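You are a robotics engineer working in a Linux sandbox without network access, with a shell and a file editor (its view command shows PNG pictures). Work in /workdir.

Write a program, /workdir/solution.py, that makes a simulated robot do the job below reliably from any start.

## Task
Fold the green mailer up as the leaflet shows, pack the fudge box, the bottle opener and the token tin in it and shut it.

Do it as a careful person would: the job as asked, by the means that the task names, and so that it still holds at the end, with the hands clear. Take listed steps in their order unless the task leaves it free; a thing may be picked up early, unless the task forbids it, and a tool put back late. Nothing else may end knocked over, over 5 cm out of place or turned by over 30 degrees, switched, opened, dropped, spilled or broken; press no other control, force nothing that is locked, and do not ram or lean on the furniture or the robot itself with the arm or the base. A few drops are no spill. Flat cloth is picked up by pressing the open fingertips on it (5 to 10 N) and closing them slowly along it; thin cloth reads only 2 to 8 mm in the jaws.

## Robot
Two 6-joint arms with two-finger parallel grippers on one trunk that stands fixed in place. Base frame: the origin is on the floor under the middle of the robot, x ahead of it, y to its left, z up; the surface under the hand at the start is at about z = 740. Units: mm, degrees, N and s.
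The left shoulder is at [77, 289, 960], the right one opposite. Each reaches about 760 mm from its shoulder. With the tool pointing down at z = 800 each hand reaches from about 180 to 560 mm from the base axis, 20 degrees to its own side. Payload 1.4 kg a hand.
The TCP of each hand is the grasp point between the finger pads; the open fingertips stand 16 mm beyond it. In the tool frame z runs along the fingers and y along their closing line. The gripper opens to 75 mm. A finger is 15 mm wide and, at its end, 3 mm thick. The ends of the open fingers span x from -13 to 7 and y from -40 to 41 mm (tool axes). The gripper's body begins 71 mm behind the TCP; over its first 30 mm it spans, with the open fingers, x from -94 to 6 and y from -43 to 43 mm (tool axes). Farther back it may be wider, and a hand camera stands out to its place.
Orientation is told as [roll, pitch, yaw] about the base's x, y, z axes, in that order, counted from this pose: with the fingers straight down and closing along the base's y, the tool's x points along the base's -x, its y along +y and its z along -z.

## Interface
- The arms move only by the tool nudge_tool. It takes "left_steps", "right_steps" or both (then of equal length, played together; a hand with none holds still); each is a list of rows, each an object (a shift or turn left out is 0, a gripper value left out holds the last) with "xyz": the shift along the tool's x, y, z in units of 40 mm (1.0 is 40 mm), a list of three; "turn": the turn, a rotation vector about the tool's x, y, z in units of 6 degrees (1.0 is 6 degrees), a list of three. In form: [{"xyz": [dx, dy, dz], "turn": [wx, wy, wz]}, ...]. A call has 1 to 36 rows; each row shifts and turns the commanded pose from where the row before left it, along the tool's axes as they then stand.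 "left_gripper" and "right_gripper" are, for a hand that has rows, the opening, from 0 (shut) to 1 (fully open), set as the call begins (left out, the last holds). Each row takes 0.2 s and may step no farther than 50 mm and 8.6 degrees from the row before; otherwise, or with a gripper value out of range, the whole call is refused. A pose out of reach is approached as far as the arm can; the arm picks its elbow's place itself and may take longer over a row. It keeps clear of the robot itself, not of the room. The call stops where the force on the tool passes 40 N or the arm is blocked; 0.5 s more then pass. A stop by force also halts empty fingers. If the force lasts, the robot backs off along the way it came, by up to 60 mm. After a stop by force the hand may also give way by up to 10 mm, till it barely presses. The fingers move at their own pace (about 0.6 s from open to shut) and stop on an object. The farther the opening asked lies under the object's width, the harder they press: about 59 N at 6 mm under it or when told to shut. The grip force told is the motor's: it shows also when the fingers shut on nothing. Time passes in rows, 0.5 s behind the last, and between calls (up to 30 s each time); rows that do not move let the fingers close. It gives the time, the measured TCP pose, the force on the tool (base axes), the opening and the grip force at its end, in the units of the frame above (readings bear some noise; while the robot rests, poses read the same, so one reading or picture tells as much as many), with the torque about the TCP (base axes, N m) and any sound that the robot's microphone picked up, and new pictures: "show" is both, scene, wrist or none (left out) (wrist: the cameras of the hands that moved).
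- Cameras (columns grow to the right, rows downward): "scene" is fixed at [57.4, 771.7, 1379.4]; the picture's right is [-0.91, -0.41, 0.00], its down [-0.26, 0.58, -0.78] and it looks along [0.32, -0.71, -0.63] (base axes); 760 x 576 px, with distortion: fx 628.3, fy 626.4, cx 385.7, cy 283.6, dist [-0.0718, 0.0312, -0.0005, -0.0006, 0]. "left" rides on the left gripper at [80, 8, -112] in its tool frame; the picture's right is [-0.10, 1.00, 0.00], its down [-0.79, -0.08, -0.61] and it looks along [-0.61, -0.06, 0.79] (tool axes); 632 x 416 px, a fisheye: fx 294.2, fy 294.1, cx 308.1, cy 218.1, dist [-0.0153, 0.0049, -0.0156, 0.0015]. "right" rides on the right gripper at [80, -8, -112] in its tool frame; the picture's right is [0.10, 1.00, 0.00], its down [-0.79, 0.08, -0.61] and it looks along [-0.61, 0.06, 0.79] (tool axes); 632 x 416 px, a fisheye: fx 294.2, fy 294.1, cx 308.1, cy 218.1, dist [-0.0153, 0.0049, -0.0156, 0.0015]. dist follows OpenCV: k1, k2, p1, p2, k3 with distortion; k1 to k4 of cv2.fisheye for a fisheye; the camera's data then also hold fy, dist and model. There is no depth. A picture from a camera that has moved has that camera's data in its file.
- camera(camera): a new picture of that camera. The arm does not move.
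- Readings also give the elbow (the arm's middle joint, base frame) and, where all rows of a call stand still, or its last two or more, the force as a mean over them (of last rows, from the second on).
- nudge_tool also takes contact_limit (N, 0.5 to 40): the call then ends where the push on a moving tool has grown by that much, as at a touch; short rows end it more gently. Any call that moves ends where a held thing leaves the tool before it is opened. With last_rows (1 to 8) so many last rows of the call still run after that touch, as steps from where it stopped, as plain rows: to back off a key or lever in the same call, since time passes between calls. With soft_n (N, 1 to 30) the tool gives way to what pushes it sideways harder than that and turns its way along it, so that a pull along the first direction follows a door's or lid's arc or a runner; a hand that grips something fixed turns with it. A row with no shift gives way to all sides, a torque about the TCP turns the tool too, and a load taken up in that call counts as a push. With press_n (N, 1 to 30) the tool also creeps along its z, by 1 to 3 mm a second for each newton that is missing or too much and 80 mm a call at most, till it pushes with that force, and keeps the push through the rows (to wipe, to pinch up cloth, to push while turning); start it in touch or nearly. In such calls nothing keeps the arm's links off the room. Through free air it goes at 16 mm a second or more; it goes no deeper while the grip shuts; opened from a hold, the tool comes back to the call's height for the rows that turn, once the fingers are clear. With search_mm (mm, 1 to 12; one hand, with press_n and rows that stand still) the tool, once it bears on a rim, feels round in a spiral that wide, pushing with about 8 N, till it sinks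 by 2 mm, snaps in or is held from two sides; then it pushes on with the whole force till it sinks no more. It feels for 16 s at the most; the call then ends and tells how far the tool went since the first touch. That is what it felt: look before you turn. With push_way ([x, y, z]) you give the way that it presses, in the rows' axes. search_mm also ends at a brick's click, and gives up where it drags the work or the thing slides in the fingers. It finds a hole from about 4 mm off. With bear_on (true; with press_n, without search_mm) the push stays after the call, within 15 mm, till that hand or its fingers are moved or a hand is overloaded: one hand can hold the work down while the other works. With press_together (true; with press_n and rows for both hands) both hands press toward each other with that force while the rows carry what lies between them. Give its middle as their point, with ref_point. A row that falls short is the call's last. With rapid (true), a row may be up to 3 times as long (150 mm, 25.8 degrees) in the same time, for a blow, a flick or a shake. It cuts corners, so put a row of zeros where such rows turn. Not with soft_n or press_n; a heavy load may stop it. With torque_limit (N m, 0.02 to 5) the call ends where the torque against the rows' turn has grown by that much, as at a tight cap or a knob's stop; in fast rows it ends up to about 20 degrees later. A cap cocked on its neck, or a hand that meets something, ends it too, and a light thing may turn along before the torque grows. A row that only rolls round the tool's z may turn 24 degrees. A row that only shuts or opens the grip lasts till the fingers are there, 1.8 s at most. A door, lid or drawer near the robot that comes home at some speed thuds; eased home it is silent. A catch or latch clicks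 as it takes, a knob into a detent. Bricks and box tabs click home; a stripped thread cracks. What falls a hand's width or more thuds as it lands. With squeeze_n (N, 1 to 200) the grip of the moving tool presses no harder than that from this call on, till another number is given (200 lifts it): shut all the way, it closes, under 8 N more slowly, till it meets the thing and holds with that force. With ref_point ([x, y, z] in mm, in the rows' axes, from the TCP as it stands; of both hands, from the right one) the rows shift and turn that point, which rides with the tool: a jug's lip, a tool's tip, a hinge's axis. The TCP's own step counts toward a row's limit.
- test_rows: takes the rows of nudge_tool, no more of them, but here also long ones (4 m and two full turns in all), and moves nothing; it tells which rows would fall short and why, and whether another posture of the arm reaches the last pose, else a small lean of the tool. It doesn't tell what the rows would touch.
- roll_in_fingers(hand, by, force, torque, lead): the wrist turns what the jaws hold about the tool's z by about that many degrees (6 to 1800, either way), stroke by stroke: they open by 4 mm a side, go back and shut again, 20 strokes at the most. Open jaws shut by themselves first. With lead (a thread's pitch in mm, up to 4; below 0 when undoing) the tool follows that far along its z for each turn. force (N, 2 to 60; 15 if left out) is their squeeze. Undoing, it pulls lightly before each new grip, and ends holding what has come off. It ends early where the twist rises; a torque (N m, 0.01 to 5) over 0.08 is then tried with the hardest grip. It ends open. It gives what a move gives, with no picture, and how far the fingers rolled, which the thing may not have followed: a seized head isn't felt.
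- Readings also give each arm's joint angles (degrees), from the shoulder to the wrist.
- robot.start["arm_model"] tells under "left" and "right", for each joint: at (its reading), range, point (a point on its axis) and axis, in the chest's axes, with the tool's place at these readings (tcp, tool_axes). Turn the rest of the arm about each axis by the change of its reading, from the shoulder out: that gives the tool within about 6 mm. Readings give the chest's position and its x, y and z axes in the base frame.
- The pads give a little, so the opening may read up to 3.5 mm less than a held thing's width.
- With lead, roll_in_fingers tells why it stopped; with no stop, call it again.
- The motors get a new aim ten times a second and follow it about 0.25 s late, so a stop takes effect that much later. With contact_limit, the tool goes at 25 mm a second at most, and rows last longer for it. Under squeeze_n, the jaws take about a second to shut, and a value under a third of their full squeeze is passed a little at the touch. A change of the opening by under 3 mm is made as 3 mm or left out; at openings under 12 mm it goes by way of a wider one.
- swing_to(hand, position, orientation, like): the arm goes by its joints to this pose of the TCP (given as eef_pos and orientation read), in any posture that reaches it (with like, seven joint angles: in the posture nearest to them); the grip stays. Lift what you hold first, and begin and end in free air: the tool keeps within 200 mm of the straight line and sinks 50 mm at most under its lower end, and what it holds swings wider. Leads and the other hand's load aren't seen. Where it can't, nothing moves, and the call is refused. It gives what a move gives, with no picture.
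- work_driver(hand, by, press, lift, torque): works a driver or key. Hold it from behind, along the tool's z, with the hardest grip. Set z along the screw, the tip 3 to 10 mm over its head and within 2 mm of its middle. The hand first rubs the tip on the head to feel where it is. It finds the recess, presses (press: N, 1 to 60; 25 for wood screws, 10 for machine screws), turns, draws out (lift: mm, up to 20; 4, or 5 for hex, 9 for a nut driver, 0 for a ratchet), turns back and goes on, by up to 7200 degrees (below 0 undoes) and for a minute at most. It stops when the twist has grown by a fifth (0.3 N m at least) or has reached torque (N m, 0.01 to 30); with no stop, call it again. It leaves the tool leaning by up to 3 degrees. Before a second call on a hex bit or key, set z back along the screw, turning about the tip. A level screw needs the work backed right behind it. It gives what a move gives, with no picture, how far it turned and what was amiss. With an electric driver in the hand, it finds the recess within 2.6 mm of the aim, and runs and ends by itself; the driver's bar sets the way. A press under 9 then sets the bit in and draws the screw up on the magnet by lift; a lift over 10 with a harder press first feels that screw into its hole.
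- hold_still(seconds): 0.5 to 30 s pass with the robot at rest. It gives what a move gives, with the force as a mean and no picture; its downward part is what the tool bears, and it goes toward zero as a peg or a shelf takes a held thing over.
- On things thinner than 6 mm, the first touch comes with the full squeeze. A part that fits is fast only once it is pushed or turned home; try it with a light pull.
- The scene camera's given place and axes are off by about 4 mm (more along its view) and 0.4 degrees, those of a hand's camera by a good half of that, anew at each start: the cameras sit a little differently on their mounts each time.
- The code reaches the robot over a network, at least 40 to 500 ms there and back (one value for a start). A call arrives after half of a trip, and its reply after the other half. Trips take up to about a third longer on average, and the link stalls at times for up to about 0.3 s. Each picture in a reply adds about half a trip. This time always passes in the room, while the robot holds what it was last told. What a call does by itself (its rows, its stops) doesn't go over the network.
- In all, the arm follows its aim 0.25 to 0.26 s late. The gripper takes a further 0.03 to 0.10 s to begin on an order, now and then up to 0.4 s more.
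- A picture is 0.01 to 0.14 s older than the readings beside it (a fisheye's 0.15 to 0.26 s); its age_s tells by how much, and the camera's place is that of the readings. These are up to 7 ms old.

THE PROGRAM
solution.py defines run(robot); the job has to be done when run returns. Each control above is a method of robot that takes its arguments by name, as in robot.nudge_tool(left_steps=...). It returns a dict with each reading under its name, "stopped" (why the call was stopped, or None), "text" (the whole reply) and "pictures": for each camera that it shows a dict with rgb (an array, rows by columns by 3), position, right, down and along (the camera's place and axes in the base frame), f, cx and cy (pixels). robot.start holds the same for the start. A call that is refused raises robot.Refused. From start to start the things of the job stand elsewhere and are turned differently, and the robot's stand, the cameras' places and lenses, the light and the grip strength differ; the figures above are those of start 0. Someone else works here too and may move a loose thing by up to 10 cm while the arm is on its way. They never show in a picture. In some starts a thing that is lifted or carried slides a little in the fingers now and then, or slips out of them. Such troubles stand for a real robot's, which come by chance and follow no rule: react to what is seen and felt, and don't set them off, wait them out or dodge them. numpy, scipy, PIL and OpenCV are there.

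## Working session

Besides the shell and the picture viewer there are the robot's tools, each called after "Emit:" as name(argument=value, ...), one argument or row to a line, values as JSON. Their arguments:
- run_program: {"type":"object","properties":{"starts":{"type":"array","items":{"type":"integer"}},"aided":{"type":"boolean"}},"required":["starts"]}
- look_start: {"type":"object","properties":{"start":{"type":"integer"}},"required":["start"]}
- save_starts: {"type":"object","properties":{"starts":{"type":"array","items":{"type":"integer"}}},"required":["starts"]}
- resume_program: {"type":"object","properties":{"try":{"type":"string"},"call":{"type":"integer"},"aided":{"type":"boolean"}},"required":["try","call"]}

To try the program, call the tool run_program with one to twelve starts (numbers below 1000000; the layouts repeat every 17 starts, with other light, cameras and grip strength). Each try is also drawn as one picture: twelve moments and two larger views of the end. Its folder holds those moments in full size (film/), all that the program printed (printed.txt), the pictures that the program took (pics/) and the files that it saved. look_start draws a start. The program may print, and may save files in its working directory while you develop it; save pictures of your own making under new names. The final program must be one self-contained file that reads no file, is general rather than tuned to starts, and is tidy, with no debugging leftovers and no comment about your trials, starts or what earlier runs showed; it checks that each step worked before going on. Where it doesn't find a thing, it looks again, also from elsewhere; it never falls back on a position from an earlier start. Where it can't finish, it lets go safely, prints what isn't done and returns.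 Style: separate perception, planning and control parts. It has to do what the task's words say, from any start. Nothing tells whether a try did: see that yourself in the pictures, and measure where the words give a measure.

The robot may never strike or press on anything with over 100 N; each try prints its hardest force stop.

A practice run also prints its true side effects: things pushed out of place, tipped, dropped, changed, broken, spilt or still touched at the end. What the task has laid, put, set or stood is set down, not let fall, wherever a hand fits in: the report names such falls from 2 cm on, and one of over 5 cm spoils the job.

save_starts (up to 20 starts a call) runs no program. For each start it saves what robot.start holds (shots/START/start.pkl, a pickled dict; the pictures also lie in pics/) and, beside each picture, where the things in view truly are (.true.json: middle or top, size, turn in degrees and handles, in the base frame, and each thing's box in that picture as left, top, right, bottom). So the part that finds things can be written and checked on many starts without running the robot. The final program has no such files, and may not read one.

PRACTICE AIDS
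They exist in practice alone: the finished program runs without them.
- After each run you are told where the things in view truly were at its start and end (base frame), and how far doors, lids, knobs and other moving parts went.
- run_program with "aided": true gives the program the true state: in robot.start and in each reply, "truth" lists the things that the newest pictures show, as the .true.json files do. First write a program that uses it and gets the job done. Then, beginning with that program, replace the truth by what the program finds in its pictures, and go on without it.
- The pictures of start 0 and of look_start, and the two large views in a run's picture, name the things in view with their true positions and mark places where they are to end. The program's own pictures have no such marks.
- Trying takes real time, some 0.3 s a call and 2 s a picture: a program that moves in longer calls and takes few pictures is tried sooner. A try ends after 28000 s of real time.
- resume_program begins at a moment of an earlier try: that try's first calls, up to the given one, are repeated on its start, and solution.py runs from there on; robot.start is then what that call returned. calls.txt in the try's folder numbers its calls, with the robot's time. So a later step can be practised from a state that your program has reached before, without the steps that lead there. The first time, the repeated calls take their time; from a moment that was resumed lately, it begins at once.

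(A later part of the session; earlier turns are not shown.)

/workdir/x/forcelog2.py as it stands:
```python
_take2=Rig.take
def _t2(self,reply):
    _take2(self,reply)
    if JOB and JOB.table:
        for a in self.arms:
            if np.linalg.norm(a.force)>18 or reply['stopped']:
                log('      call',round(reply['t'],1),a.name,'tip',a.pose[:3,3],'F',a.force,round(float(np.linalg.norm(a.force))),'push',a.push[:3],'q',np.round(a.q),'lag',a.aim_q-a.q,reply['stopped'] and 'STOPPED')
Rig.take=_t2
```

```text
truly, at the end (base frame, mm): green mailer left wall top middle [447.0, 96.0, 804.0], turned to 93.5 degrees (shut 90.0, open 0.0); green mailer right wall top middle [442.0, -95.0, 804.0], turned to 93.6 degrees (shut 90.0, open 0.0); green mailer left outer wall middle [447.0, 99.0, 773.0], turned to 89.6 degrees (shut 90.0, open 0.0); green mailer left lid wing middle [448.0, 88.0, 779.0], turned to 89.0 degrees (shut 90.0, open 0.0); green mailer left inner wall middle [447.0, 92.0, 773.0], turned to 85.9 degrees (shut 90.0, open 0.0); green mailer right outer wall middle [442.0, -98.0, 773.0], turned to 89.6 degrees (shut 90.0, open 0.0); green mailer right lid wing middle [443.0, -87.0, 779.0], turned to 89.0 degrees (shut 90.0, open 0.0); green mailer right inner wall middle [442.0, -91.0, 773.0], turned to 85.8 degrees (shut 90.0, open 0.0); green mailer lid middle [445.0, 1.0, 802.0], turned to 91.5 degrees (shut 90.0, open 0.0); green mailer front wall middle [385.0, 2.0, 773.0], turned to 89.5 degrees (shut 90.0, open 0.0); green mailer tuck flap middle [388.0, 2.0, 772.0], turned to 88.1 degrees (shut 90.0, open 0.0); green mailer back wall middle [503.0, -1.0, 773.0], turned to 90.8 degrees (shut 90.0, open 0.0); leaflet middle [735.0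, 2.0, 873.0], turned -91.0 degrees
truly, parts that move: green mailer back wall turns from 90 (shut) to 0 (open) degrees: -0 at the start, -0 to 161.3 on the way, 90.8 at the end; green mailer left front ear turns from 90 (shut) to 0 (open) degrees: -0 at the start, -68.8 to 147.2 on the way, 89.5 at the end; green mailer right back ear turns from 90 (shut) to 0 (open) degrees: 0 at the start, -78.3 to 148.1 on the way, 89.5 at the end; green mailer lid turns from 90 (shut) to 0 (open) degrees: -0 at the start, -25.1 to 91.5 on the way, 91.5 at the end; green mailer front wall turns from 90 (shut) to 0 (open) degrees: 0 at the start, 0 to 161.1 on the way, 89.5 at the end; green mailer right lid wing turns from 90 (shut) to 0 (open) degrees: 0 at the start, -23.7 to 95.2 on the way, 89 at the end; green mailer right outer wall turns from 90 (shut) to 0 (open) degrees: -0 at the start, -0 to 90.4 on the way, 89.6 at the end; green mailer left back ear turns from 90 (shut) to 0 (open) degrees: 0 at the start, -78.3 to 145.1 on the way, 89.5 at the end
Backing off from the step to roll the right side: stopped in row 1 (right hand): the force on the tool passed its limit at 40 N (the readings are from after the stop); the commanded pose is now the measured one
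The mailer is folded, packed and shut.

start 235: the program ran to its end; ended at 717 s after 358 calls; force stops 1, the hardest at 40 N; side effects: invite box right side is still touched; invite box right inner is still touched; picture: runs/066_start235/film.png
truly, at the start (base frame, mm): green mailer middle [497.0, 50.0, 741.0], turned 108.0 degrees; fudge box middle [325.0, 502.0, 748.0], turned 54.0 degrees; green mailer inside top [493.0, 49.0, 743.0], turned 108.0 degrees; bottle opener middle [376.0, -274.0, 748.0], turned -70.0 degrees; token tin middle [330.0, -409.0, 748.0], turned -48.0 degrees; green mailer left lid wing middle [361.0, -111.0, 741.0], turned to 0.0 degrees (shut 90.0, open 0.0); green mailer right lid wing middle [292.0, 99.0, 741.0], turned to 0.0 degrees (shut 90.0, open 0.0); green mailer right back ear middle [375.0, 137.0, 741.0], turned to 0.0 degrees (shut 90.0, open 0.0); green mailer tuck flap middle [246.0, -33.0, 741.0], turned to -0.0 degrees (shut 90.0, open 0.0); green mailer lid middle [327.0, -6.0, 741.0], turned to -0.0 degrees (shut 90.0, open 0.0); green mailer left back ear middle [450.0, -93.0, 741.0], turned to 0.0 degrees (shut 90.0, open 0.0); green mailer back wall middle [411.0, 22.0, 741.0], turned to -0.0 degrees (shut 90.0, open 0.0); green mailer right outer wall middle [457.0, 173.0, 741.0], turned to -0.0 degrees (shut 90.0, open 0.0); green mailer right wall top middle [446.0, 207.0, 741.0], turned to 0.0 degrees (shut 90.0, open 0.0); green mailer right inner wall middle [435.0, 239.0, 741.0], turned to 0.0 degrees (shut 90.0, open 0.0); green mailer left outer wall middle [538.0, -74.0, 741.0], turned to -0.0 degrees (shut 90.0, open 0.0)
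truly, at the end (base frame, mm): green mailer middle [267.0, -290.0, 911.0], turned -91.0 degrees; fudge box middle [325.0, 502.0, 748.0], turned 54.0 degrees; bottle opener middle [457.0, -422.0, 748.0], turned -68.0 degrees; token tin middle [330.0, -409.0, 748.0], turned -48.0 degrees; green mailer right front ear middle [271.0, -385.0, 959.0], turned to 89.6 degrees (shut 90.0, open 0.0); green mailer right inner wall middle [294.0, -382.0, 931.0], turned to 109.2 degrees (shut 90.0, open 0.0); green mailer right outer wall middle [292.0, -388.0, 930.0], turned to 89.9 degrees (shut 90.0, open 0.0); green mailer right wall top middle [318.0, -385.0, 949.0], turned to 70.9 degrees (shut 90.0, open 0.0); green mailer right back ear middle [313.0, -386.0, 902.0], turned to 89.6 degrees (shut 90.0, open 0.0); green mailer front wall middle [256.0, -289.0, 979.0], turned to 84.9 degrees (shut 90.0, open 0.0); green mailer back wall middle [329.0, -291.0, 879.0], turned to 85.3 degrees (shut 90.0, open 0.0); green mailer right lid wing middle [409.0, -402.0, 917.0], turned to 0.2 degrees (shut 90.0, open 0.0); green mailer lid middle [410.0, -291.0, 916.0], turned to -11.0 degrees (shut 90.0, open 0.0); green mailer left back ear middle [315.0, -193.0, 900.0], turned to 85.4 degrees (shut 90.0, open 0.0); green mailer tuck flap middle [487.0, -292.0, 950.0], turned to 10.5 degrees (shut 90.0, open 0.0); green mailer left outer wall middle [269.0, -160.0, 910.0], turned to 0.5 degrees (shut 90.0, open 0.0)
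truly, parts that move: green mailer left lid wing turns from 90 (shut) to 0 (open) degrees: 0 at the start, 0 to 0.2 on the way, 0.2 at the end; green mailer right lid wing turns from 90 (shut) to 0 (open) degrees: 0 at the start, 0 to 0.2 on the way, 0.2 at the end; green mailer right back ear turns from 90 (shut) to 0 (open) degrees: 0 at the start, -76.5 to 144.1 on the way, 89.6 at the end; green mailer tuck flap turns from 90 (shut) to 0 (open) degrees: -0 at the start, -0.1 to 30.7 on the way, 10.5 at the end; green mailer lid turns from 90 (shut) to 0 (open) degrees: -0 at the start, -26.1 to 14.3 on the way, -11 at the end; green mailer left back ear turns from 90 (shut) to 0 (open) degrees: 0 at the start, -76.5 to 150.2 on the way, 85.4 at the end; green mailer back wall turns from 90 (shut) to 0 (open) degrees: -0 at the start, -0 to 160.6 on the way, 85.3 at the end; green mailer right outer wall turns from 90 (shut) to 0 (open) degrees: -0 at the start, -0 to 90.4 on the way, 89.9 at the end
Backing off from the step to roll the right side: stopped in row 2 (left hand): the force on the tool passed its limit at 40 N (the readings are from after the stop); the commanded pose is now the measured one
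Stopped: the mailer is not found. Not done: roll the right side, roll the left side, pack the fudge box, pack the bottle opener, pack the token tin, crease the lid, fold the wings, crease the tuck, tuck the lid in, shut the lid.

start 252: the program ran to its end; ended at 624 s after 342 calls; force stops 2, the hardest at 40 N; side effects: invite box right side is still touched; invite box right inner is still touched; picture: runs/066_start252/film.png
truly, at the start (base frame, mm): green mailer middle [497.0, 50.0, 741.0], turned 108.0 degrees; fudge box middle [325.0, 502.0, 748.0], turned 54.0 degrees; green mailer inside top [493.0, 49.0, 743.0], turned 108.0 degrees; bottle opener middle [376.0, -274.0, 748.0], turned -70.0 degrees; token tin middle [330.0, -409.0, 748.0], turned -48.0 degrees; green mailer right back ear middle [375.0, 137.0, 741.0], turned to 0.0 degrees (shut 90.0, open 0.0); green mailer right lid wing middle [292.0, 99.0, 741.0], turned to 0.0 degrees (shut 90.0, open 0.0); green mailer right wall top middle [446.0, 207.0, 741.0], turned to 0.0 degrees (shut 90.0, open 0.0); green mailer right outer wall middle [457.0, 173.0, 741.0], turned to -0.0 degrees (shut 90.0, open 0.0); green mailer right inner wall middle [435.0, 239.0, 741.0], turned to 0.0 degrees (shut 90.0, open 0.0); green mailer back wall middle [411.0, 22.0, 741.0], turned to -0.0 degrees (shut 90.0, open 0.0); green mailer tuck flap middle [246.0, -33.0, 741.0], turned to -0.0 degrees (shut 90.0, open 0.0); green mailer lid middle [327.0, -6.0, 741.0], turned to -0.0 degrees (shut 90.0, open 0.0); green mailer right front ear middle [544.0, 193.0, 741.0], turned to -0.0 degrees (shut 90.0, open 0.0); green mailer left lid wing middle [361.0, -111.0, 741.0], turned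 to 0.0 degrees (shut 90.0, open 0.0); green mailer front wall middle [583.0, 78.0, 741.0], turned to 0.0 degrees (shut 90.0, open 0.0)
truly, at the end (base frame, mm): green mailer middle [263.0, -288.0, 918.0], turned -90.0 degrees; fudge box middle [325.0, 502.0, 748.0], turned 54.0 degrees; bottle opener middle [457.0, -426.0, 748.0], turned -70.0 degrees; token tin middle [330.0, -409.0, 748.0], turned -48.0 degrees; green mailer right front ear middle [271.0, -383.0, 967.0], turned to 89.6 degrees (shut 90.0, open 0.0); green mailer right outer wall middle [289.0, -386.0, 936.0], turned to 90.0 degrees (shut 90.0, open 0.0); green mailer right wall top middle [317.0, -383.0, 954.0], turned to 68.6 degrees (shut 90.0, open 0.0); green mailer front wall middle [255.0, -287.0, 987.0], turned to 84.6 degrees (shut 90.0, open 0.0); green mailer back wall middle [324.0, -288.0, 883.0], turned to 84.7 degrees (shut 90.0, open 0.0); green mailer right lid wing middle [406.0, -399.0, 917.0], turned to 0.1 degrees (shut 90.0, open 0.0); green mailer lid middle [406.0, -288.0, 916.0], turned to -10.2 degrees (shut 90.0, open 0.0); green mailer left back ear middle [310.0, -190.0, 905.0], turned to 82.5 degrees (shut 90.0, open 0.0); green mailer tuck flap middle [484.0, -288.0, 949.0], turned to 15.9 degrees (shut 90.0, open 0.0); green mailer left outer wall middle [264.0, -158.0, 916.0], turned to -0.4 degrees (shut 90.0, open 0.0); green mailer left lid wing middle [407.0, -178.0, 915.0], turned to 0.2 degrees (shut 90.0, open 0.0); green mailer left wall top middle [263.0, -123.0, 916.0], turned to 0.1 degrees (shut 90.0, open 0.0)
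truly, parts that move: green mailer right back ear turns from 90 (shut) to 0 (open) degrees: 0 at the start, -75.6 to 142.6 on the way, 89.6 at the end; green mailer right lid wing turns from 90 (shut) to 0 (open) degrees: 0 at the start, -0.1 to 0.1 on the way, 0.1 at the end; green mailer right wall top turns from 90 (shut) to 0 (open) degrees: 0 at the start, -0.2 to 98.1 on the way, 68.6 at the end; green mailer right outer wall turns from 90 (shut) to 0 (open) degrees: -0 at the start, -0 to 90.8 on the way, 90 at the end; green mailer right inner wall turns from 90 (shut) to 0 (open) degrees: 0 at the start, 0 to 112.3 on the way, 111.4 at the end; green mailer back wall turns from 90 (shut) to 0 (open) degrees: -0 at the start, -0.2 to 160.4 on the way, 84.7 at the end; green mailer tuck flap turns from 90 (shut) to 0 (open) degrees: -0 at the start, -0 to 44.6 on the way, 15.9 at the end; green mailer lid turns from 90 (shut) to 0 (open) degrees: -0 at the start, -27.7 to 14.4 on the way, -10.2 at the end
Backing off from the step to turn the blank: stopped in row 6 (right hand): the force on the tool passed its limit at 40 N (the readings are from after the stop); the commanded pose is now the measured one
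Backing off from the step to roll the right side: stopped in row 4 (left hand): the force on the tool passed its limit at 40 N (the readings are from after the stop); the commanded pose is now the measured one
Stopped: the mailer is not found. Not done: roll the right side, roll the left side, pack the fudge box, pack the bottle opener, pack the token tin, crease the lid, fold the wings, crease the tuck, tuck the lid in, shut the lid.

start 238: the program ran to its end; ended at 1032 s after 618 calls; force stops 0; side effects: none; picture: runs/066_start238/film.png
truly, at the start (base frame, mm): green mailer middle [362.0, 49.0, 741.0], turned 65.0 degrees; fudge box middle [244.0, 335.0, 748.0], turned -111.0 degrees; green mailer inside top [359.0, 50.0, 743.0], turned 65.0 degrees; bottle opener middle [499.0, -297.0, 748.0], turned -38.0 degrees; token tin middle [206.0, -227.0, 748.0], turned -25.0 degrees; green mailer left front ear middle [391.0, -99.0, 741.0], turned to -0.0 degrees (shut 90.0, open 0.0); green mailer left inner wall middle [277.0, -131.0, 741.0], turned to 0.0 degrees (shut 90.0, open 0.0); green mailer left wall top middle [292.0, -100.0, 741.0], turned to 0.0 degrees (shut 90.0, open 0.0); green mailer left outer wall middle [307.0, -69.0, 741.0], turned to -0.0 degrees (shut 90.0, open 0.0); green mailer right back ear middle [334.0, 196.0, 741.0], turned to 0.0 degrees (shut 90.0, open 0.0); green mailer back wall middle [281.0, 88.0, 741.0], turned to -0.0 degrees (shut 90.0, open 0.0); green mailer right lid wing middle [247.0, 226.0, 741.0], turned to 0.0 degrees (shut 90.0, open 0.0); green mailer left back ear middle [230.0, -22.0, 741.0], turned to 0.0 degrees (shut 90.0, open 0.0); green mailer lid middle [200.0, 126.0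, 741.0], turned to -0.0 degrees (shut 90.0, open 0.0); green mailer front wall middle [444.0, 10.0, 741.0], turned to 0.0 degrees (shut 90.0, open 0.0); green mailer right outer wall middle [418.0, 166.0, 741.0], turned to -0.0 degrees (shut 90.0, open 0.0)
truly, at the end (base frame, mm): green mailer left wall top middle [447.0, 102.0, 804.0], turned to 93.4 degrees (shut 90.0, open 0.0); green mailer right wall top middle [436.0, -88.0, 804.0], turned to 93.3 degrees (shut 90.0, open 0.0); green mailer left outer wall middle [448.0, 105.0, 773.0], turned to 89.6 degrees (shut 90.0, open 0.0); green mailer left lid wing middle [448.0, 94.0, 779.0], turned to 89.0 degrees (shut 90.0, open 0.0); green mailer left inner wall middle [447.0, 98.0, 773.0], turned to 85.9 degrees (shut 90.0, open 0.0); green mailer right outer wall middle [436.0, -91.0, 773.0], turned to 89.6 degrees (shut 90.0, open 0.0); green mailer right lid wing middle [438.0, -80.0, 779.0], turned to 89.0 degrees (shut 90.0, open 0.0); green mailer right inner wall middle [437.0, -84.0, 773.0], turned to 86.0 degrees (shut 90.0, open 0.0); green mailer lid middle [442.0, 7.0, 802.0], turned to 91.2 degrees (shut 90.0, open 0.0); green mailer front wall middle [383.0, 11.0, 773.0], turned to 89.2 degrees (shut 90.0, open 0.0); green mailer tuck flap middle [386.0, 10.0, 772.0], turned to 88.4 degrees (shut 90.0, open 0.0); green mailer back wall middle [500.0, 4.0, 773.0], turned to 91.1 degrees (shut 90.0, open 0.0); leaflet middle [751.0, 153.0, 873.0], turned -90.0 degrees
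truly, parts that move: green mailer left front ear turns from 90 (shut) to 0 (open) degrees: -0 at the start, -48.7 to 148.3 on the way, 89.5 at the end; green mailer left inner wall turns from 90 (shut) to 0 (open) degrees: 0 at the start, 0 to 110.6 on the way, 85.9 at the end; green mailer left wall top turns from 90 (shut) to 0 (open) degrees: 0 at the start, 0 to 99.8 on the way, 93.4 at the end; green mailer left outer wall turns from 90 (shut) to 0 (open) degrees: -0 at the start, -0.1 to 90.4 on the way, 89.6 at the end; green mailer right back ear turns from 90 (shut) to 0 (open) degrees: 0 at the start, -76.2 to 144.6 on the way, 89.5 at the end; green mailer back wall turns from 90 (shut) to 0 (open) degrees: -0 at the start, -0.3 to 160.6 on the way, 91.1 at the end; green mailer right lid wing turns from 90 (shut) to 0 (open) degrees: 0 at the start, -24.6 to 97.2 on the way, 89 at the end; green mailer left back ear turns from 90 (shut) to 0 (open) degrees: 0 at the start, -76.2 to 147.2 on the way, 89.5 at the end
Backing off from the step to pack the token tin: stopped in row 4 (right hand): the held thing left the tool; the commanded pose is now the measured one
Backing off from the step to pack the token tin: the right hand cannot reach [ 380. -243.  810.]
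The mailer is folded, packed and shut.

start 230: the program ran to its end; ended at 878 s after 535 calls; force stops 1, the hardest at 40 N; side effects: none; picture: runs/066_start230/film.png
truly, at the start (base frame, mm): green mailer middle [465.0, -42.0, 741.0], turned -127.0 degrees; fudge box middle [629.0, 309.0, 748.0], turned -124.0 degrees; green mailer inside top [468.0, -44.0, 743.0], turned -127.0 degrees; bottle opener middle [508.0, -359.0, 748.0], turned 39.0 degrees; token tin middle [377.0, -327.0, 748.0], turned -23.0 degrees; green mailer right inner wall middle [346.0, -201.0, 741.0], turned to 0.0 degrees (shut 90.0, open 0.0); green mailer right wall top middle [367.0, -174.0, 741.0], turned to 0.0 degrees (shut 90.0, open 0.0); green mailer right outer wall middle [387.0, -146.0, 741.0], turned to -0.0 degrees (shut 90.0, open 0.0); green mailer right front ear middle [321.0, -86.0, 741.0], turned to -0.0 degrees (shut 90.0, open 0.0); green mailer right back ear middle [464.0, -192.0, 741.0], turned to 0.0 degrees (shut 90.0, open 0.0); green mailer right lid wing middle [544.0, -238.0, 741.0], turned to 0.0 degrees (shut 90.0, open 0.0); green mailer front wall middle [392.0, 12.0, 741.0], turned to 0.0 degrees (shut 90.0, open 0.0); green mailer back wall middle [538.0, -96.0, 741.0], turned to -0.0 degrees (shut 90.0, open 0.0); green mailer left front ear middle [466.0, 109.0, 741.0], turned to -0.0 degrees (shut 90.0, open 0.0); green mailer lid middle [609.0, -149.0, 741.0], turned to -0.0 degrees (shut 90.0, open 0.0); green mailer left outer wall middle [542.0, 63.0, 741.0], turned to -0.0 degrees (shut 90.0, open 0.0)
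truly, at the end (base frame, mm): green mailer middle [414.0, -4.0, 741.0], turned -93.0 degrees; fudge box middle [422.0, 483.0, 748.0], turned -124.0 degrees; green mailer inside top [418.0, -5.0, 743.0], turned -93.0 degrees; bottle opener middle [450.0, -436.0, 748.0], turned 37.0 degrees; token tin middle [378.0, -388.0, 748.0], turned -23.0 degrees; green mailer right lid wing middle [477.0, -119.0, 862.0], turned to 0.2 degrees (shut 90.0, open 0.0); green mailer left lid wing middle [491.0, 102.0, 862.0], turned to 0.2 degrees (shut 90.0, open 0.0); green mailer left wall top middle [420.0, 91.0, 805.0], turned to 88.1 degrees (shut 90.0, open 0.0); green mailer right wall top middle [408.0, -99.0, 804.0], turned to 92.9 degrees (shut 90.0, open 0.0); green mailer left outer wall middle [420.0, 94.0, 773.0], turned to 89.6 degrees (shut 90.0, open 0.0); green mailer right outer wall middle [408.0, -103.0, 773.0], turned to 89.6 degrees (shut 90.0, open 0.0); green mailer left inner wall middle [420.0, 87.0, 774.0], turned to 91.2 degrees (shut 90.0, open 0.0); green mailer right inner wall middle [409.0, -96.0, 773.0], turned to 86.4 degrees (shut 90.0, open 0.0); green mailer right back ear middle [441.0, -101.0, 772.0], turned to 89.5 degrees (shut 90.0, open 0.0); green mailer tuck flap middle [492.0, -9.0, 945.0], turned to 14.9 degrees (shut 90.0, open 0.0); green mailer lid middle [484.0, -9.0, 861.0], turned to -10.0 degrees (shut 90.0, open 0.0)
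truly, parts that move: green mailer right inner wall turns from 90 (shut) to 0 (open) degrees: 0 at the start, 0 to 113.1 on the way, 86.4 at the end; green mailer right wall top turns from 90 (shut) to 0 (open) degrees: 0 at the start, -0.2 to 99.3 on the way, 92.9 at the end; green mailer right outer wall turns from 90 (shut) to 0 (open) degrees: -0 at the start, -0.1 to 90.4 on the way, 89.6 at the end; green mailer right front ear turns from 90 (shut) to 0 (open) degrees: -0 at the start, -66.2 to 148.7 on the way, 89.5 at the end; green mailer right back ear turns from 90 (shut) to 0 (open) degrees: 0 at the start, -76.2 to 145.2 on the way, 89.5 at the end; green mailer right lid wing turns from 90 (shut) to 0 (open) degrees: 0 at the start, 0 to 0.3 on the way, 0.2 at the end; green mailer front wall turns from 90 (shut) to 0 (open) degrees: 0 at the start, -0.1 to 160.8 on the way, 89.5 at the end; green mailer back wall turns from 90 (shut) to 0 (open) degrees: -0 at the start, -0.1 to 160.6 on the way, 89.5 at the end
Backing off from the step to roll the left side: stopped in row 2 (right hand): the force on the tool passed its limit at 40 N (the readings are from after the stop); the commanded pose is now the measured one
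Stopped: it did not work to roll the left side. Not done: roll the left side, pack the fudge box, pack the bottle opener, pack the token tin, crease the lid, fold the wings, crease the tuck, tuck the lid in, shut the lid.

start 231: the program ran to its end; ended at 1003 s after 593 calls; force stops 0; side effects: none; picture: runs/066_start231/film.png
truly, at the start (base frame, mm): green mailer middle [324.0, -12.0, 741.0], turned -110.0 degrees; fudge box middle [531.0, 264.0, 748.0], turned 11.0 degrees; green mailer inside top [328.0, -13.0, 743.0], turned -110.0 degrees; bottle opener middle [663.0, -306.0, 748.0], turned -46.0 degrees; token tin middle [442.0, -341.0, 748.0], turned -125.0 degrees; green mailer right inner wall middle [254.0, -198.0, 741.0], turned to 0.0 degrees (shut 90.0, open 0.0); green mailer right back ear middle [365.0, -157.0, 741.0], turned to 0.0 degrees (shut 90.0, open 0.0); green mailer right wall top middle [266.0, -166.0, 741.0], turned to 0.0 degrees (shut 90.0, open 0.0); green mailer right outer wall middle [278.0, -134.0, 741.0], turned to -0.0 degrees (shut 90.0, open 0.0); green mailer front wall middle [239.0, 20.0, 741.0], turned to 0.0 degrees (shut 90.0, open 0.0); green mailer left front ear middle [283.0, 133.0, 741.0], turned to -0.0 degrees (shut 90.0, open 0.0); green mailer right lid wing middle [454.0, -178.0, 741.0], turned to 0.0 degrees (shut 90.0, open 0.0); green mailer left outer wall middle [369.0, 110.0, 741.0], turned to -0.0 degrees (shut 90.0, open 0.0); green mailer left wall top middle [381.0, 143.0, 741.0], turned to 0.0 degrees (shut 90.0, open 0.0); green mailer right front ear middle [198.0, -94.0, 741.0], turned to -0.0 degrees (shut 90.0, open 0.0); green mailer left inner wall middle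 [393.0, 175.0, 741.0], turned to 0.0 degrees (shut 90.0, open 0.0)
truly, at the end (base frame, mm): green mailer left wall top middle [447.0, 100.0, 804.0], turned to 93.6 degrees (shut 90.0, open 0.0); green mailer right wall top middle [438.0, -90.0, 804.0], turned to 93.5 degrees (shut 90.0, open 0.0); green mailer left outer wall middle [447.0, 103.0, 773.0], turned to 89.6 degrees (shut 90.0, open 0.0); green mailer left lid wing middle [448.0, 92.0, 779.0], turned to 89.0 degrees (shut 90.0, open 0.0); green mailer left inner wall middle [447.0, 96.0, 773.0], turned to 85.8 degrees (shut 90.0, open 0.0); green mailer right outer wall middle [437.0, -94.0, 773.0], turned to 89.6 degrees (shut 90.0, open 0.0); green mailer right lid wing middle [439.0, -83.0, 779.0], turned to 89.0 degrees (shut 90.0, open 0.0); green mailer right inner wall middle [438.0, -87.0, 773.0], turned to 85.9 degrees (shut 90.0, open 0.0); green mailer lid middle [443.0, 5.0, 802.0], turned to 91.5 degrees (shut 90.0, open 0.0); green mailer front wall middle [383.0, 8.0, 773.0], turned to 89.5 degrees (shut 90.0, open 0.0); green mailer tuck flap middle [386.0, 8.0, 772.0], turned to 88.1 degrees (shut 90.0, open 0.0); green mailer back wall middle [501.0, 2.0, 773.0], turned to 90.8 degrees (shut 90.0, open 0.0)
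truly, parts that move: green mailer right inner wall turns from 90 (shut) to 0 (open) degrees: 0 at the start, 0 to 112.3 on the way, 85.9 at the end; green mailer right back ear turns from 90 (shut) to 0 (open) degrees: 0 at the start, -74.8 to 145.7 on the way, 89.5 at the end; green mailer right wall top turns from 90 (shut) to 0 (open) degrees: 0 at the start, 0 to 98 on the way, 93.5 at the end; green mailer right outer wall turns from 90 (shut) to 0 (open) degrees: -0 at the start, -0.1 to 90.8 on the way, 89.6 at the end; green mailer front wall turns from 90 (shut) to 0 (open) degrees: 0 at the start, 0 to 157.2 on the way, 89.5 at the end; green mailer left front ear turns from 90 (shut) to 0 (open) degrees: -0 at the start, -55.8 to 143.1 on the way, 89.5 at the end; green mailer right lid wing turns from 90 (shut) to 0 (open) degrees: 0 at the start, -24.1 to 95.3 on the way, 89 at the end; green mailer left outer wall turns from 90 (shut) to 0 (open) degrees: -0 at the start, -0 to 90.4 on the way, 89.6 at the end
The mailer is folded, packed and shut.

start 232: the program ran to its end; ended at 1018 s after 582 calls; force stops 0; side effects: none; picture: runs/066_start232/film.png
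truly, at the start (base frame, mm): green mailer middle [427.0, 99.0, 741.0], turned -111.0 degrees; fudge box middle [590.0, 409.0, 748.0], turned -154.0 degrees; green mailer inside top [431.0, 97.0, 743.0], turned -111.0 degrees; bottle opener middle [382.0, -332.0, 748.0], turned -71.0 degrees; token tin middle [284.0, -234.0, 748.0], turned -24.0 degrees; green mailer right inner wall middle [356.0, -87.0, 741.0], turned to 0.0 degrees (shut 90.0, open 0.0); green mailer left front ear middle [387.0, 244.0, 741.0], turned to -0.0 degrees (shut 90.0, open 0.0); green mailer right wall top middle [368.0, -55.0, 741.0], turned to 0.0 degrees (shut 90.0, open 0.0); green mailer front wall middle [343.0, 131.0, 741.0], turned to 0.0 degrees (shut 90.0, open 0.0); green mailer right outer wall middle [380.0, -23.0, 741.0], turned to -0.0 degrees (shut 90.0, open 0.0); green mailer right front ear middle [300.0, 18.0, 741.0], turned to -0.0 degrees (shut 90.0, open 0.0); green mailer left outer wall middle [473.0, 220.0, 741.0], turned to -0.0 degrees (shut 90.0, open 0.0); green mailer left wall top middle [486.0, 253.0, 741.0], turned to 0.0 degrees (shut 90.0, open 0.0); green mailer right back ear middle [467.0, -46.0, 741.0], turned to 0.0 degrees (shut 90.0, open 0.0); green mailer left inner wall middle [498.0, 285.0, 741.0], turned to 0.0 degrees (shut 90.0, open 0.0); green mailer left back ear middle [553.0, 180.0, 741.0], turned to 0.0 degrees (shut 90.0, open 0.0)
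truly, at the end (base frame, mm): green mailer left wall top middle [437.0, 98.0, 804.0], turned to 93.6 degrees (shut 90.0, open 0.0); green mailer right wall top middle [431.0, -93.0, 804.0], turned to 93.4 degrees (shut 90.0, open 0.0); green mailer left outer wall middle [437.0, 101.0, 773.0], turned to 89.6 degrees (shut 90.0, open 0.0); green mailer left lid wing middle [438.0, 90.0, 779.0], turned to 89.0 degrees (shut 90.0, open 0.0); green mailer left inner wall middle [437.0, 94.0, 773.0], turned to 85.8 degrees (shut 90.0, open 0.0); green mailer right outer wall middle [431.0, -96.0, 773.0], turned to 89.6 degrees (shut 90.0, open 0.0); green mailer right lid wing middle [432.0, -85.0, 779.0], turned to 89.0 degrees (shut 90.0, open 0.0); green mailer right inner wall middle [431.0, -89.0, 773.0], turned to 85.9 degrees (shut 90.0, open 0.0); green mailer lid middle [434.0, 3.0, 802.0], turned to 91.2 degrees (shut 90.0, open 0.0); green mailer front wall middle [375.0, 5.0, 773.0], turned to 89.3 degrees (shut 90.0, open 0.0); green mailer tuck flap middle [378.0, 4.0, 772.0], turned to 88.3 degrees (shut 90.0, open 0.0); green mailer back wall middle [492.0, 1.0, 773.0], turned to 91.1 degrees (shut 90.0, open 0.0)
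truly, parts that move: green mailer right inner wall turns from 90 (shut) to 0 (open) degrees: 0 at the start, 0 to 110.9 on the way, 85.9 at the end; green mailer left front ear turns from 90 (shut) to 0 (open) degrees: -0 at the start, -69 to 147.7 on the way, 89.5 at the end; green mailer right wall top turns from 90 (shut) to 0 (open) degrees: 0 at the start, 0 to 99.3 on the way, 93.4 at the end; green mailer front wall turns from 90 (shut) to 0 (open) degrees: 0 at the start, -0.1 to 161.3 on the way, 89.3 at the end; green mailer right outer wall turns from 90 (shut) to 0 (open) degrees: -0 at the start, -0.1 to 90.4 on the way, 89.6 at the end; green mailer right front ear turns from 90 (shut) to 0 (open) degrees: -0 at the start, -69 to 148.2 on the way, 89.5 at the end; green mailer left outer wall turns from 90 (shut) to 0 (open) degrees: -0 at the start, -0.1 to 90.4 on the way, 89.6 at the end; green mailer left wall top turns from 90 (shut) to 0 (open) degrees: 0 at the start, -0.4 to 99.7 on the way, 93.6 at the end
The mailer is folded, packed and shut.
```

View /workdir/runs/066_start252/film.png

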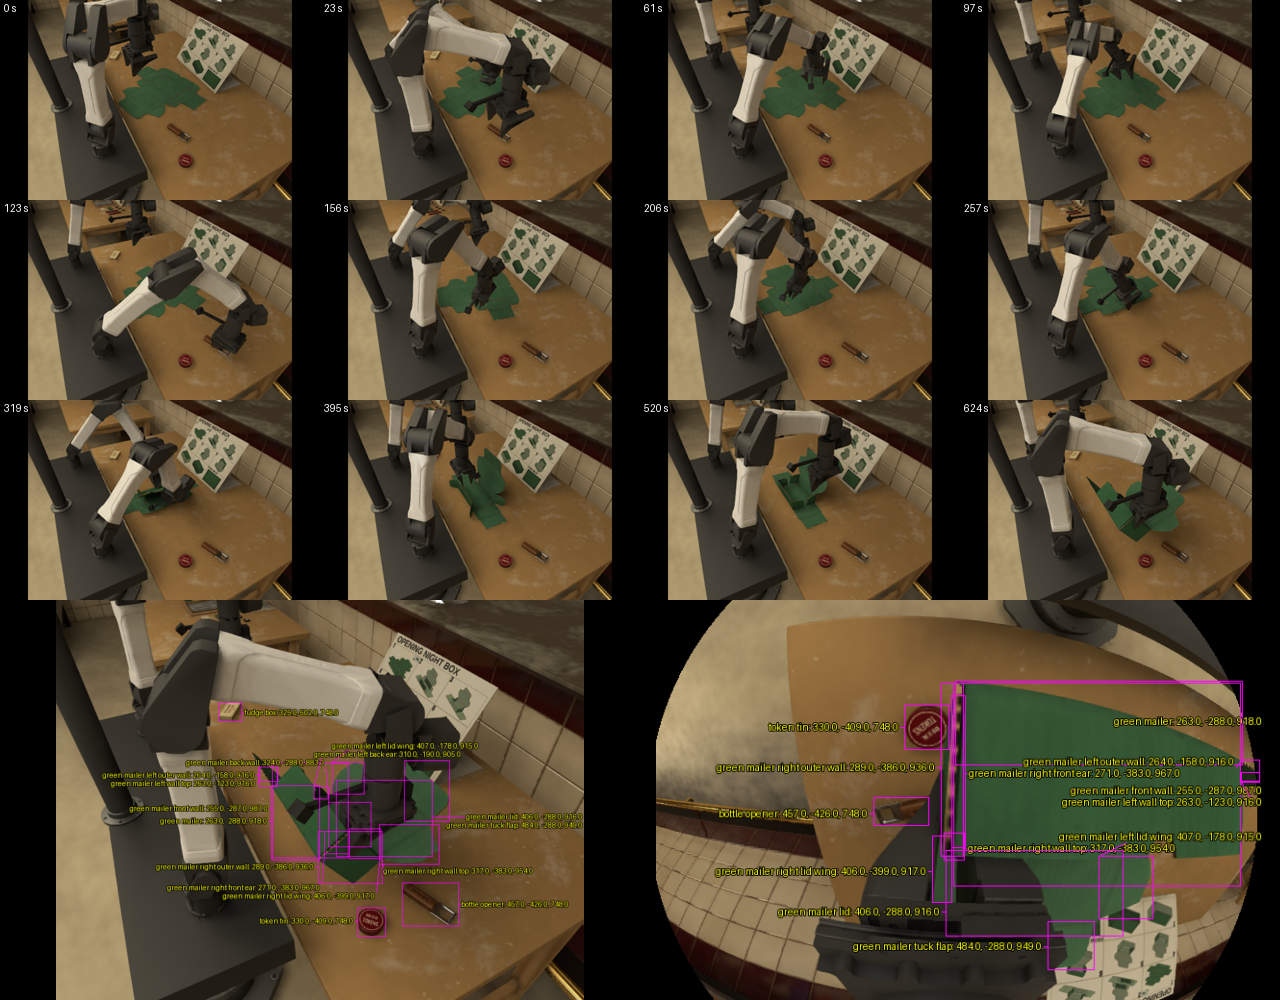

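```bash
cd /workdir; cp solution.py solution_066.py; for r in 066_start235 066_start252 066_start230 066_start229 063_start213; do echo == $r; python3 - <<E
L=[l.split() for l in open('runs/$r/calls.txt')]
idx=[i for i,l in enumerate(L) if l[3]=='swing_to']
i=idx[-2]
j=max(k for k in range(i) if L[k][3]=='camera')
print('last camera',L[j][:2],'then',i-j-1,'calls:',' '.join(f"{float(L[k][1])-float(L[k-1][1]):.1f}{'' if L[k][3]=='nudge_tool' else L[k][3][0]}" for k in range(j+1,i+8)),'stop call',L[i-1][0])
E
done
./mk -235 0 10 free nodry; sed -i 's/>18 or/>26 or/' x/forcelog2.py; cat x/forcelog2.py >> solution.py
```

```text
== 066_start235
last camera ['303', '604.4'] then 37 calls: 3.6 1.9 1.5 2.1 2.7 1.9 1.7 3.3 1.5 2.1 1.6 1.3 1.3 1.3 2.5 2.5 4.7 1.9 1.3 1.7 1.9 1.7 1.3 2.1 4.9 2.1 1.5 2.1 3.5 1.4 2.6 2.8 1.7 1.9 1.7 1.7 1.2 1.1s 1.1s 2.8 1.9 2.7 1.7 2.3 0.4c stop call 340
== 066_start252
last camera ['287', '520.1'] then 37 calls: 2.2 2.0 1.5 1.9 2.7 1.7 1.6 3.1 1.8 1.3 1.6 1.1 1.1 1.1 2.4 2.3 4.3 1.8 1.1 1.5 1.8 1.5 1.1 1.9 5.0 1.9 1.4 2.0 3.3 1.3 2.3 2.8 1.5 1.7 2.1 1.5 1.4 1.0s 0.9s 2.5 1.7 2.6 1.5 2.2 0.2c stop call 324
== 066_start230
last camera ['409', '663.8'] then 21 calls: 4.6 1.7 1.0 1.4 1.6 1.4 0.9 1.8 4.6 1.8 1.1 1.8 3.3 1.2 2.2 2.6 1.6 1.6 1.9 1.8 0.9 0.8s 0.8s 2.4 1.3 2.4 1.6 2.0 0.1c stop call 430
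== 066_start229
last camera ['293', '533.1'] then 36 calls: 2.3 1.8 1.4 1.9 2.7 1.8 1.5 3.2 1.4 1.3 1.6 1.1 1.2 1.2 2.3 2.4 4.6 1.9 1.2 1.6 1.9 1.6 1.1 2.0 4.8 2.0 1.4 1.9 3.2 1.2 2.3 2.8 1.8 1.8 1.5 1.8 1.0s 0.9s 2.2 1.9 2.5 1.8 1.5 1.6 stop call 329
== 063_start213
last camera ['324', '668.8'] then 37 calls: 2.9 2.0 1.6 2.2 2.8 2.1 1.9 3.5 1.6 1.6 1.8 1.3 1.5 1.3 2.6 2.6 4.6 2.3 1.6 1.8 2.0 1.7 1.4 2.2 5.1 2.2 1.5 2.2 3.6 1.6 2.6 3.0 2.1 2.0 1.8 1.8 1.6 1.2s 1.2s 2.8 2.0 2.8 1.8 2.6 0.5c stop call 361
```

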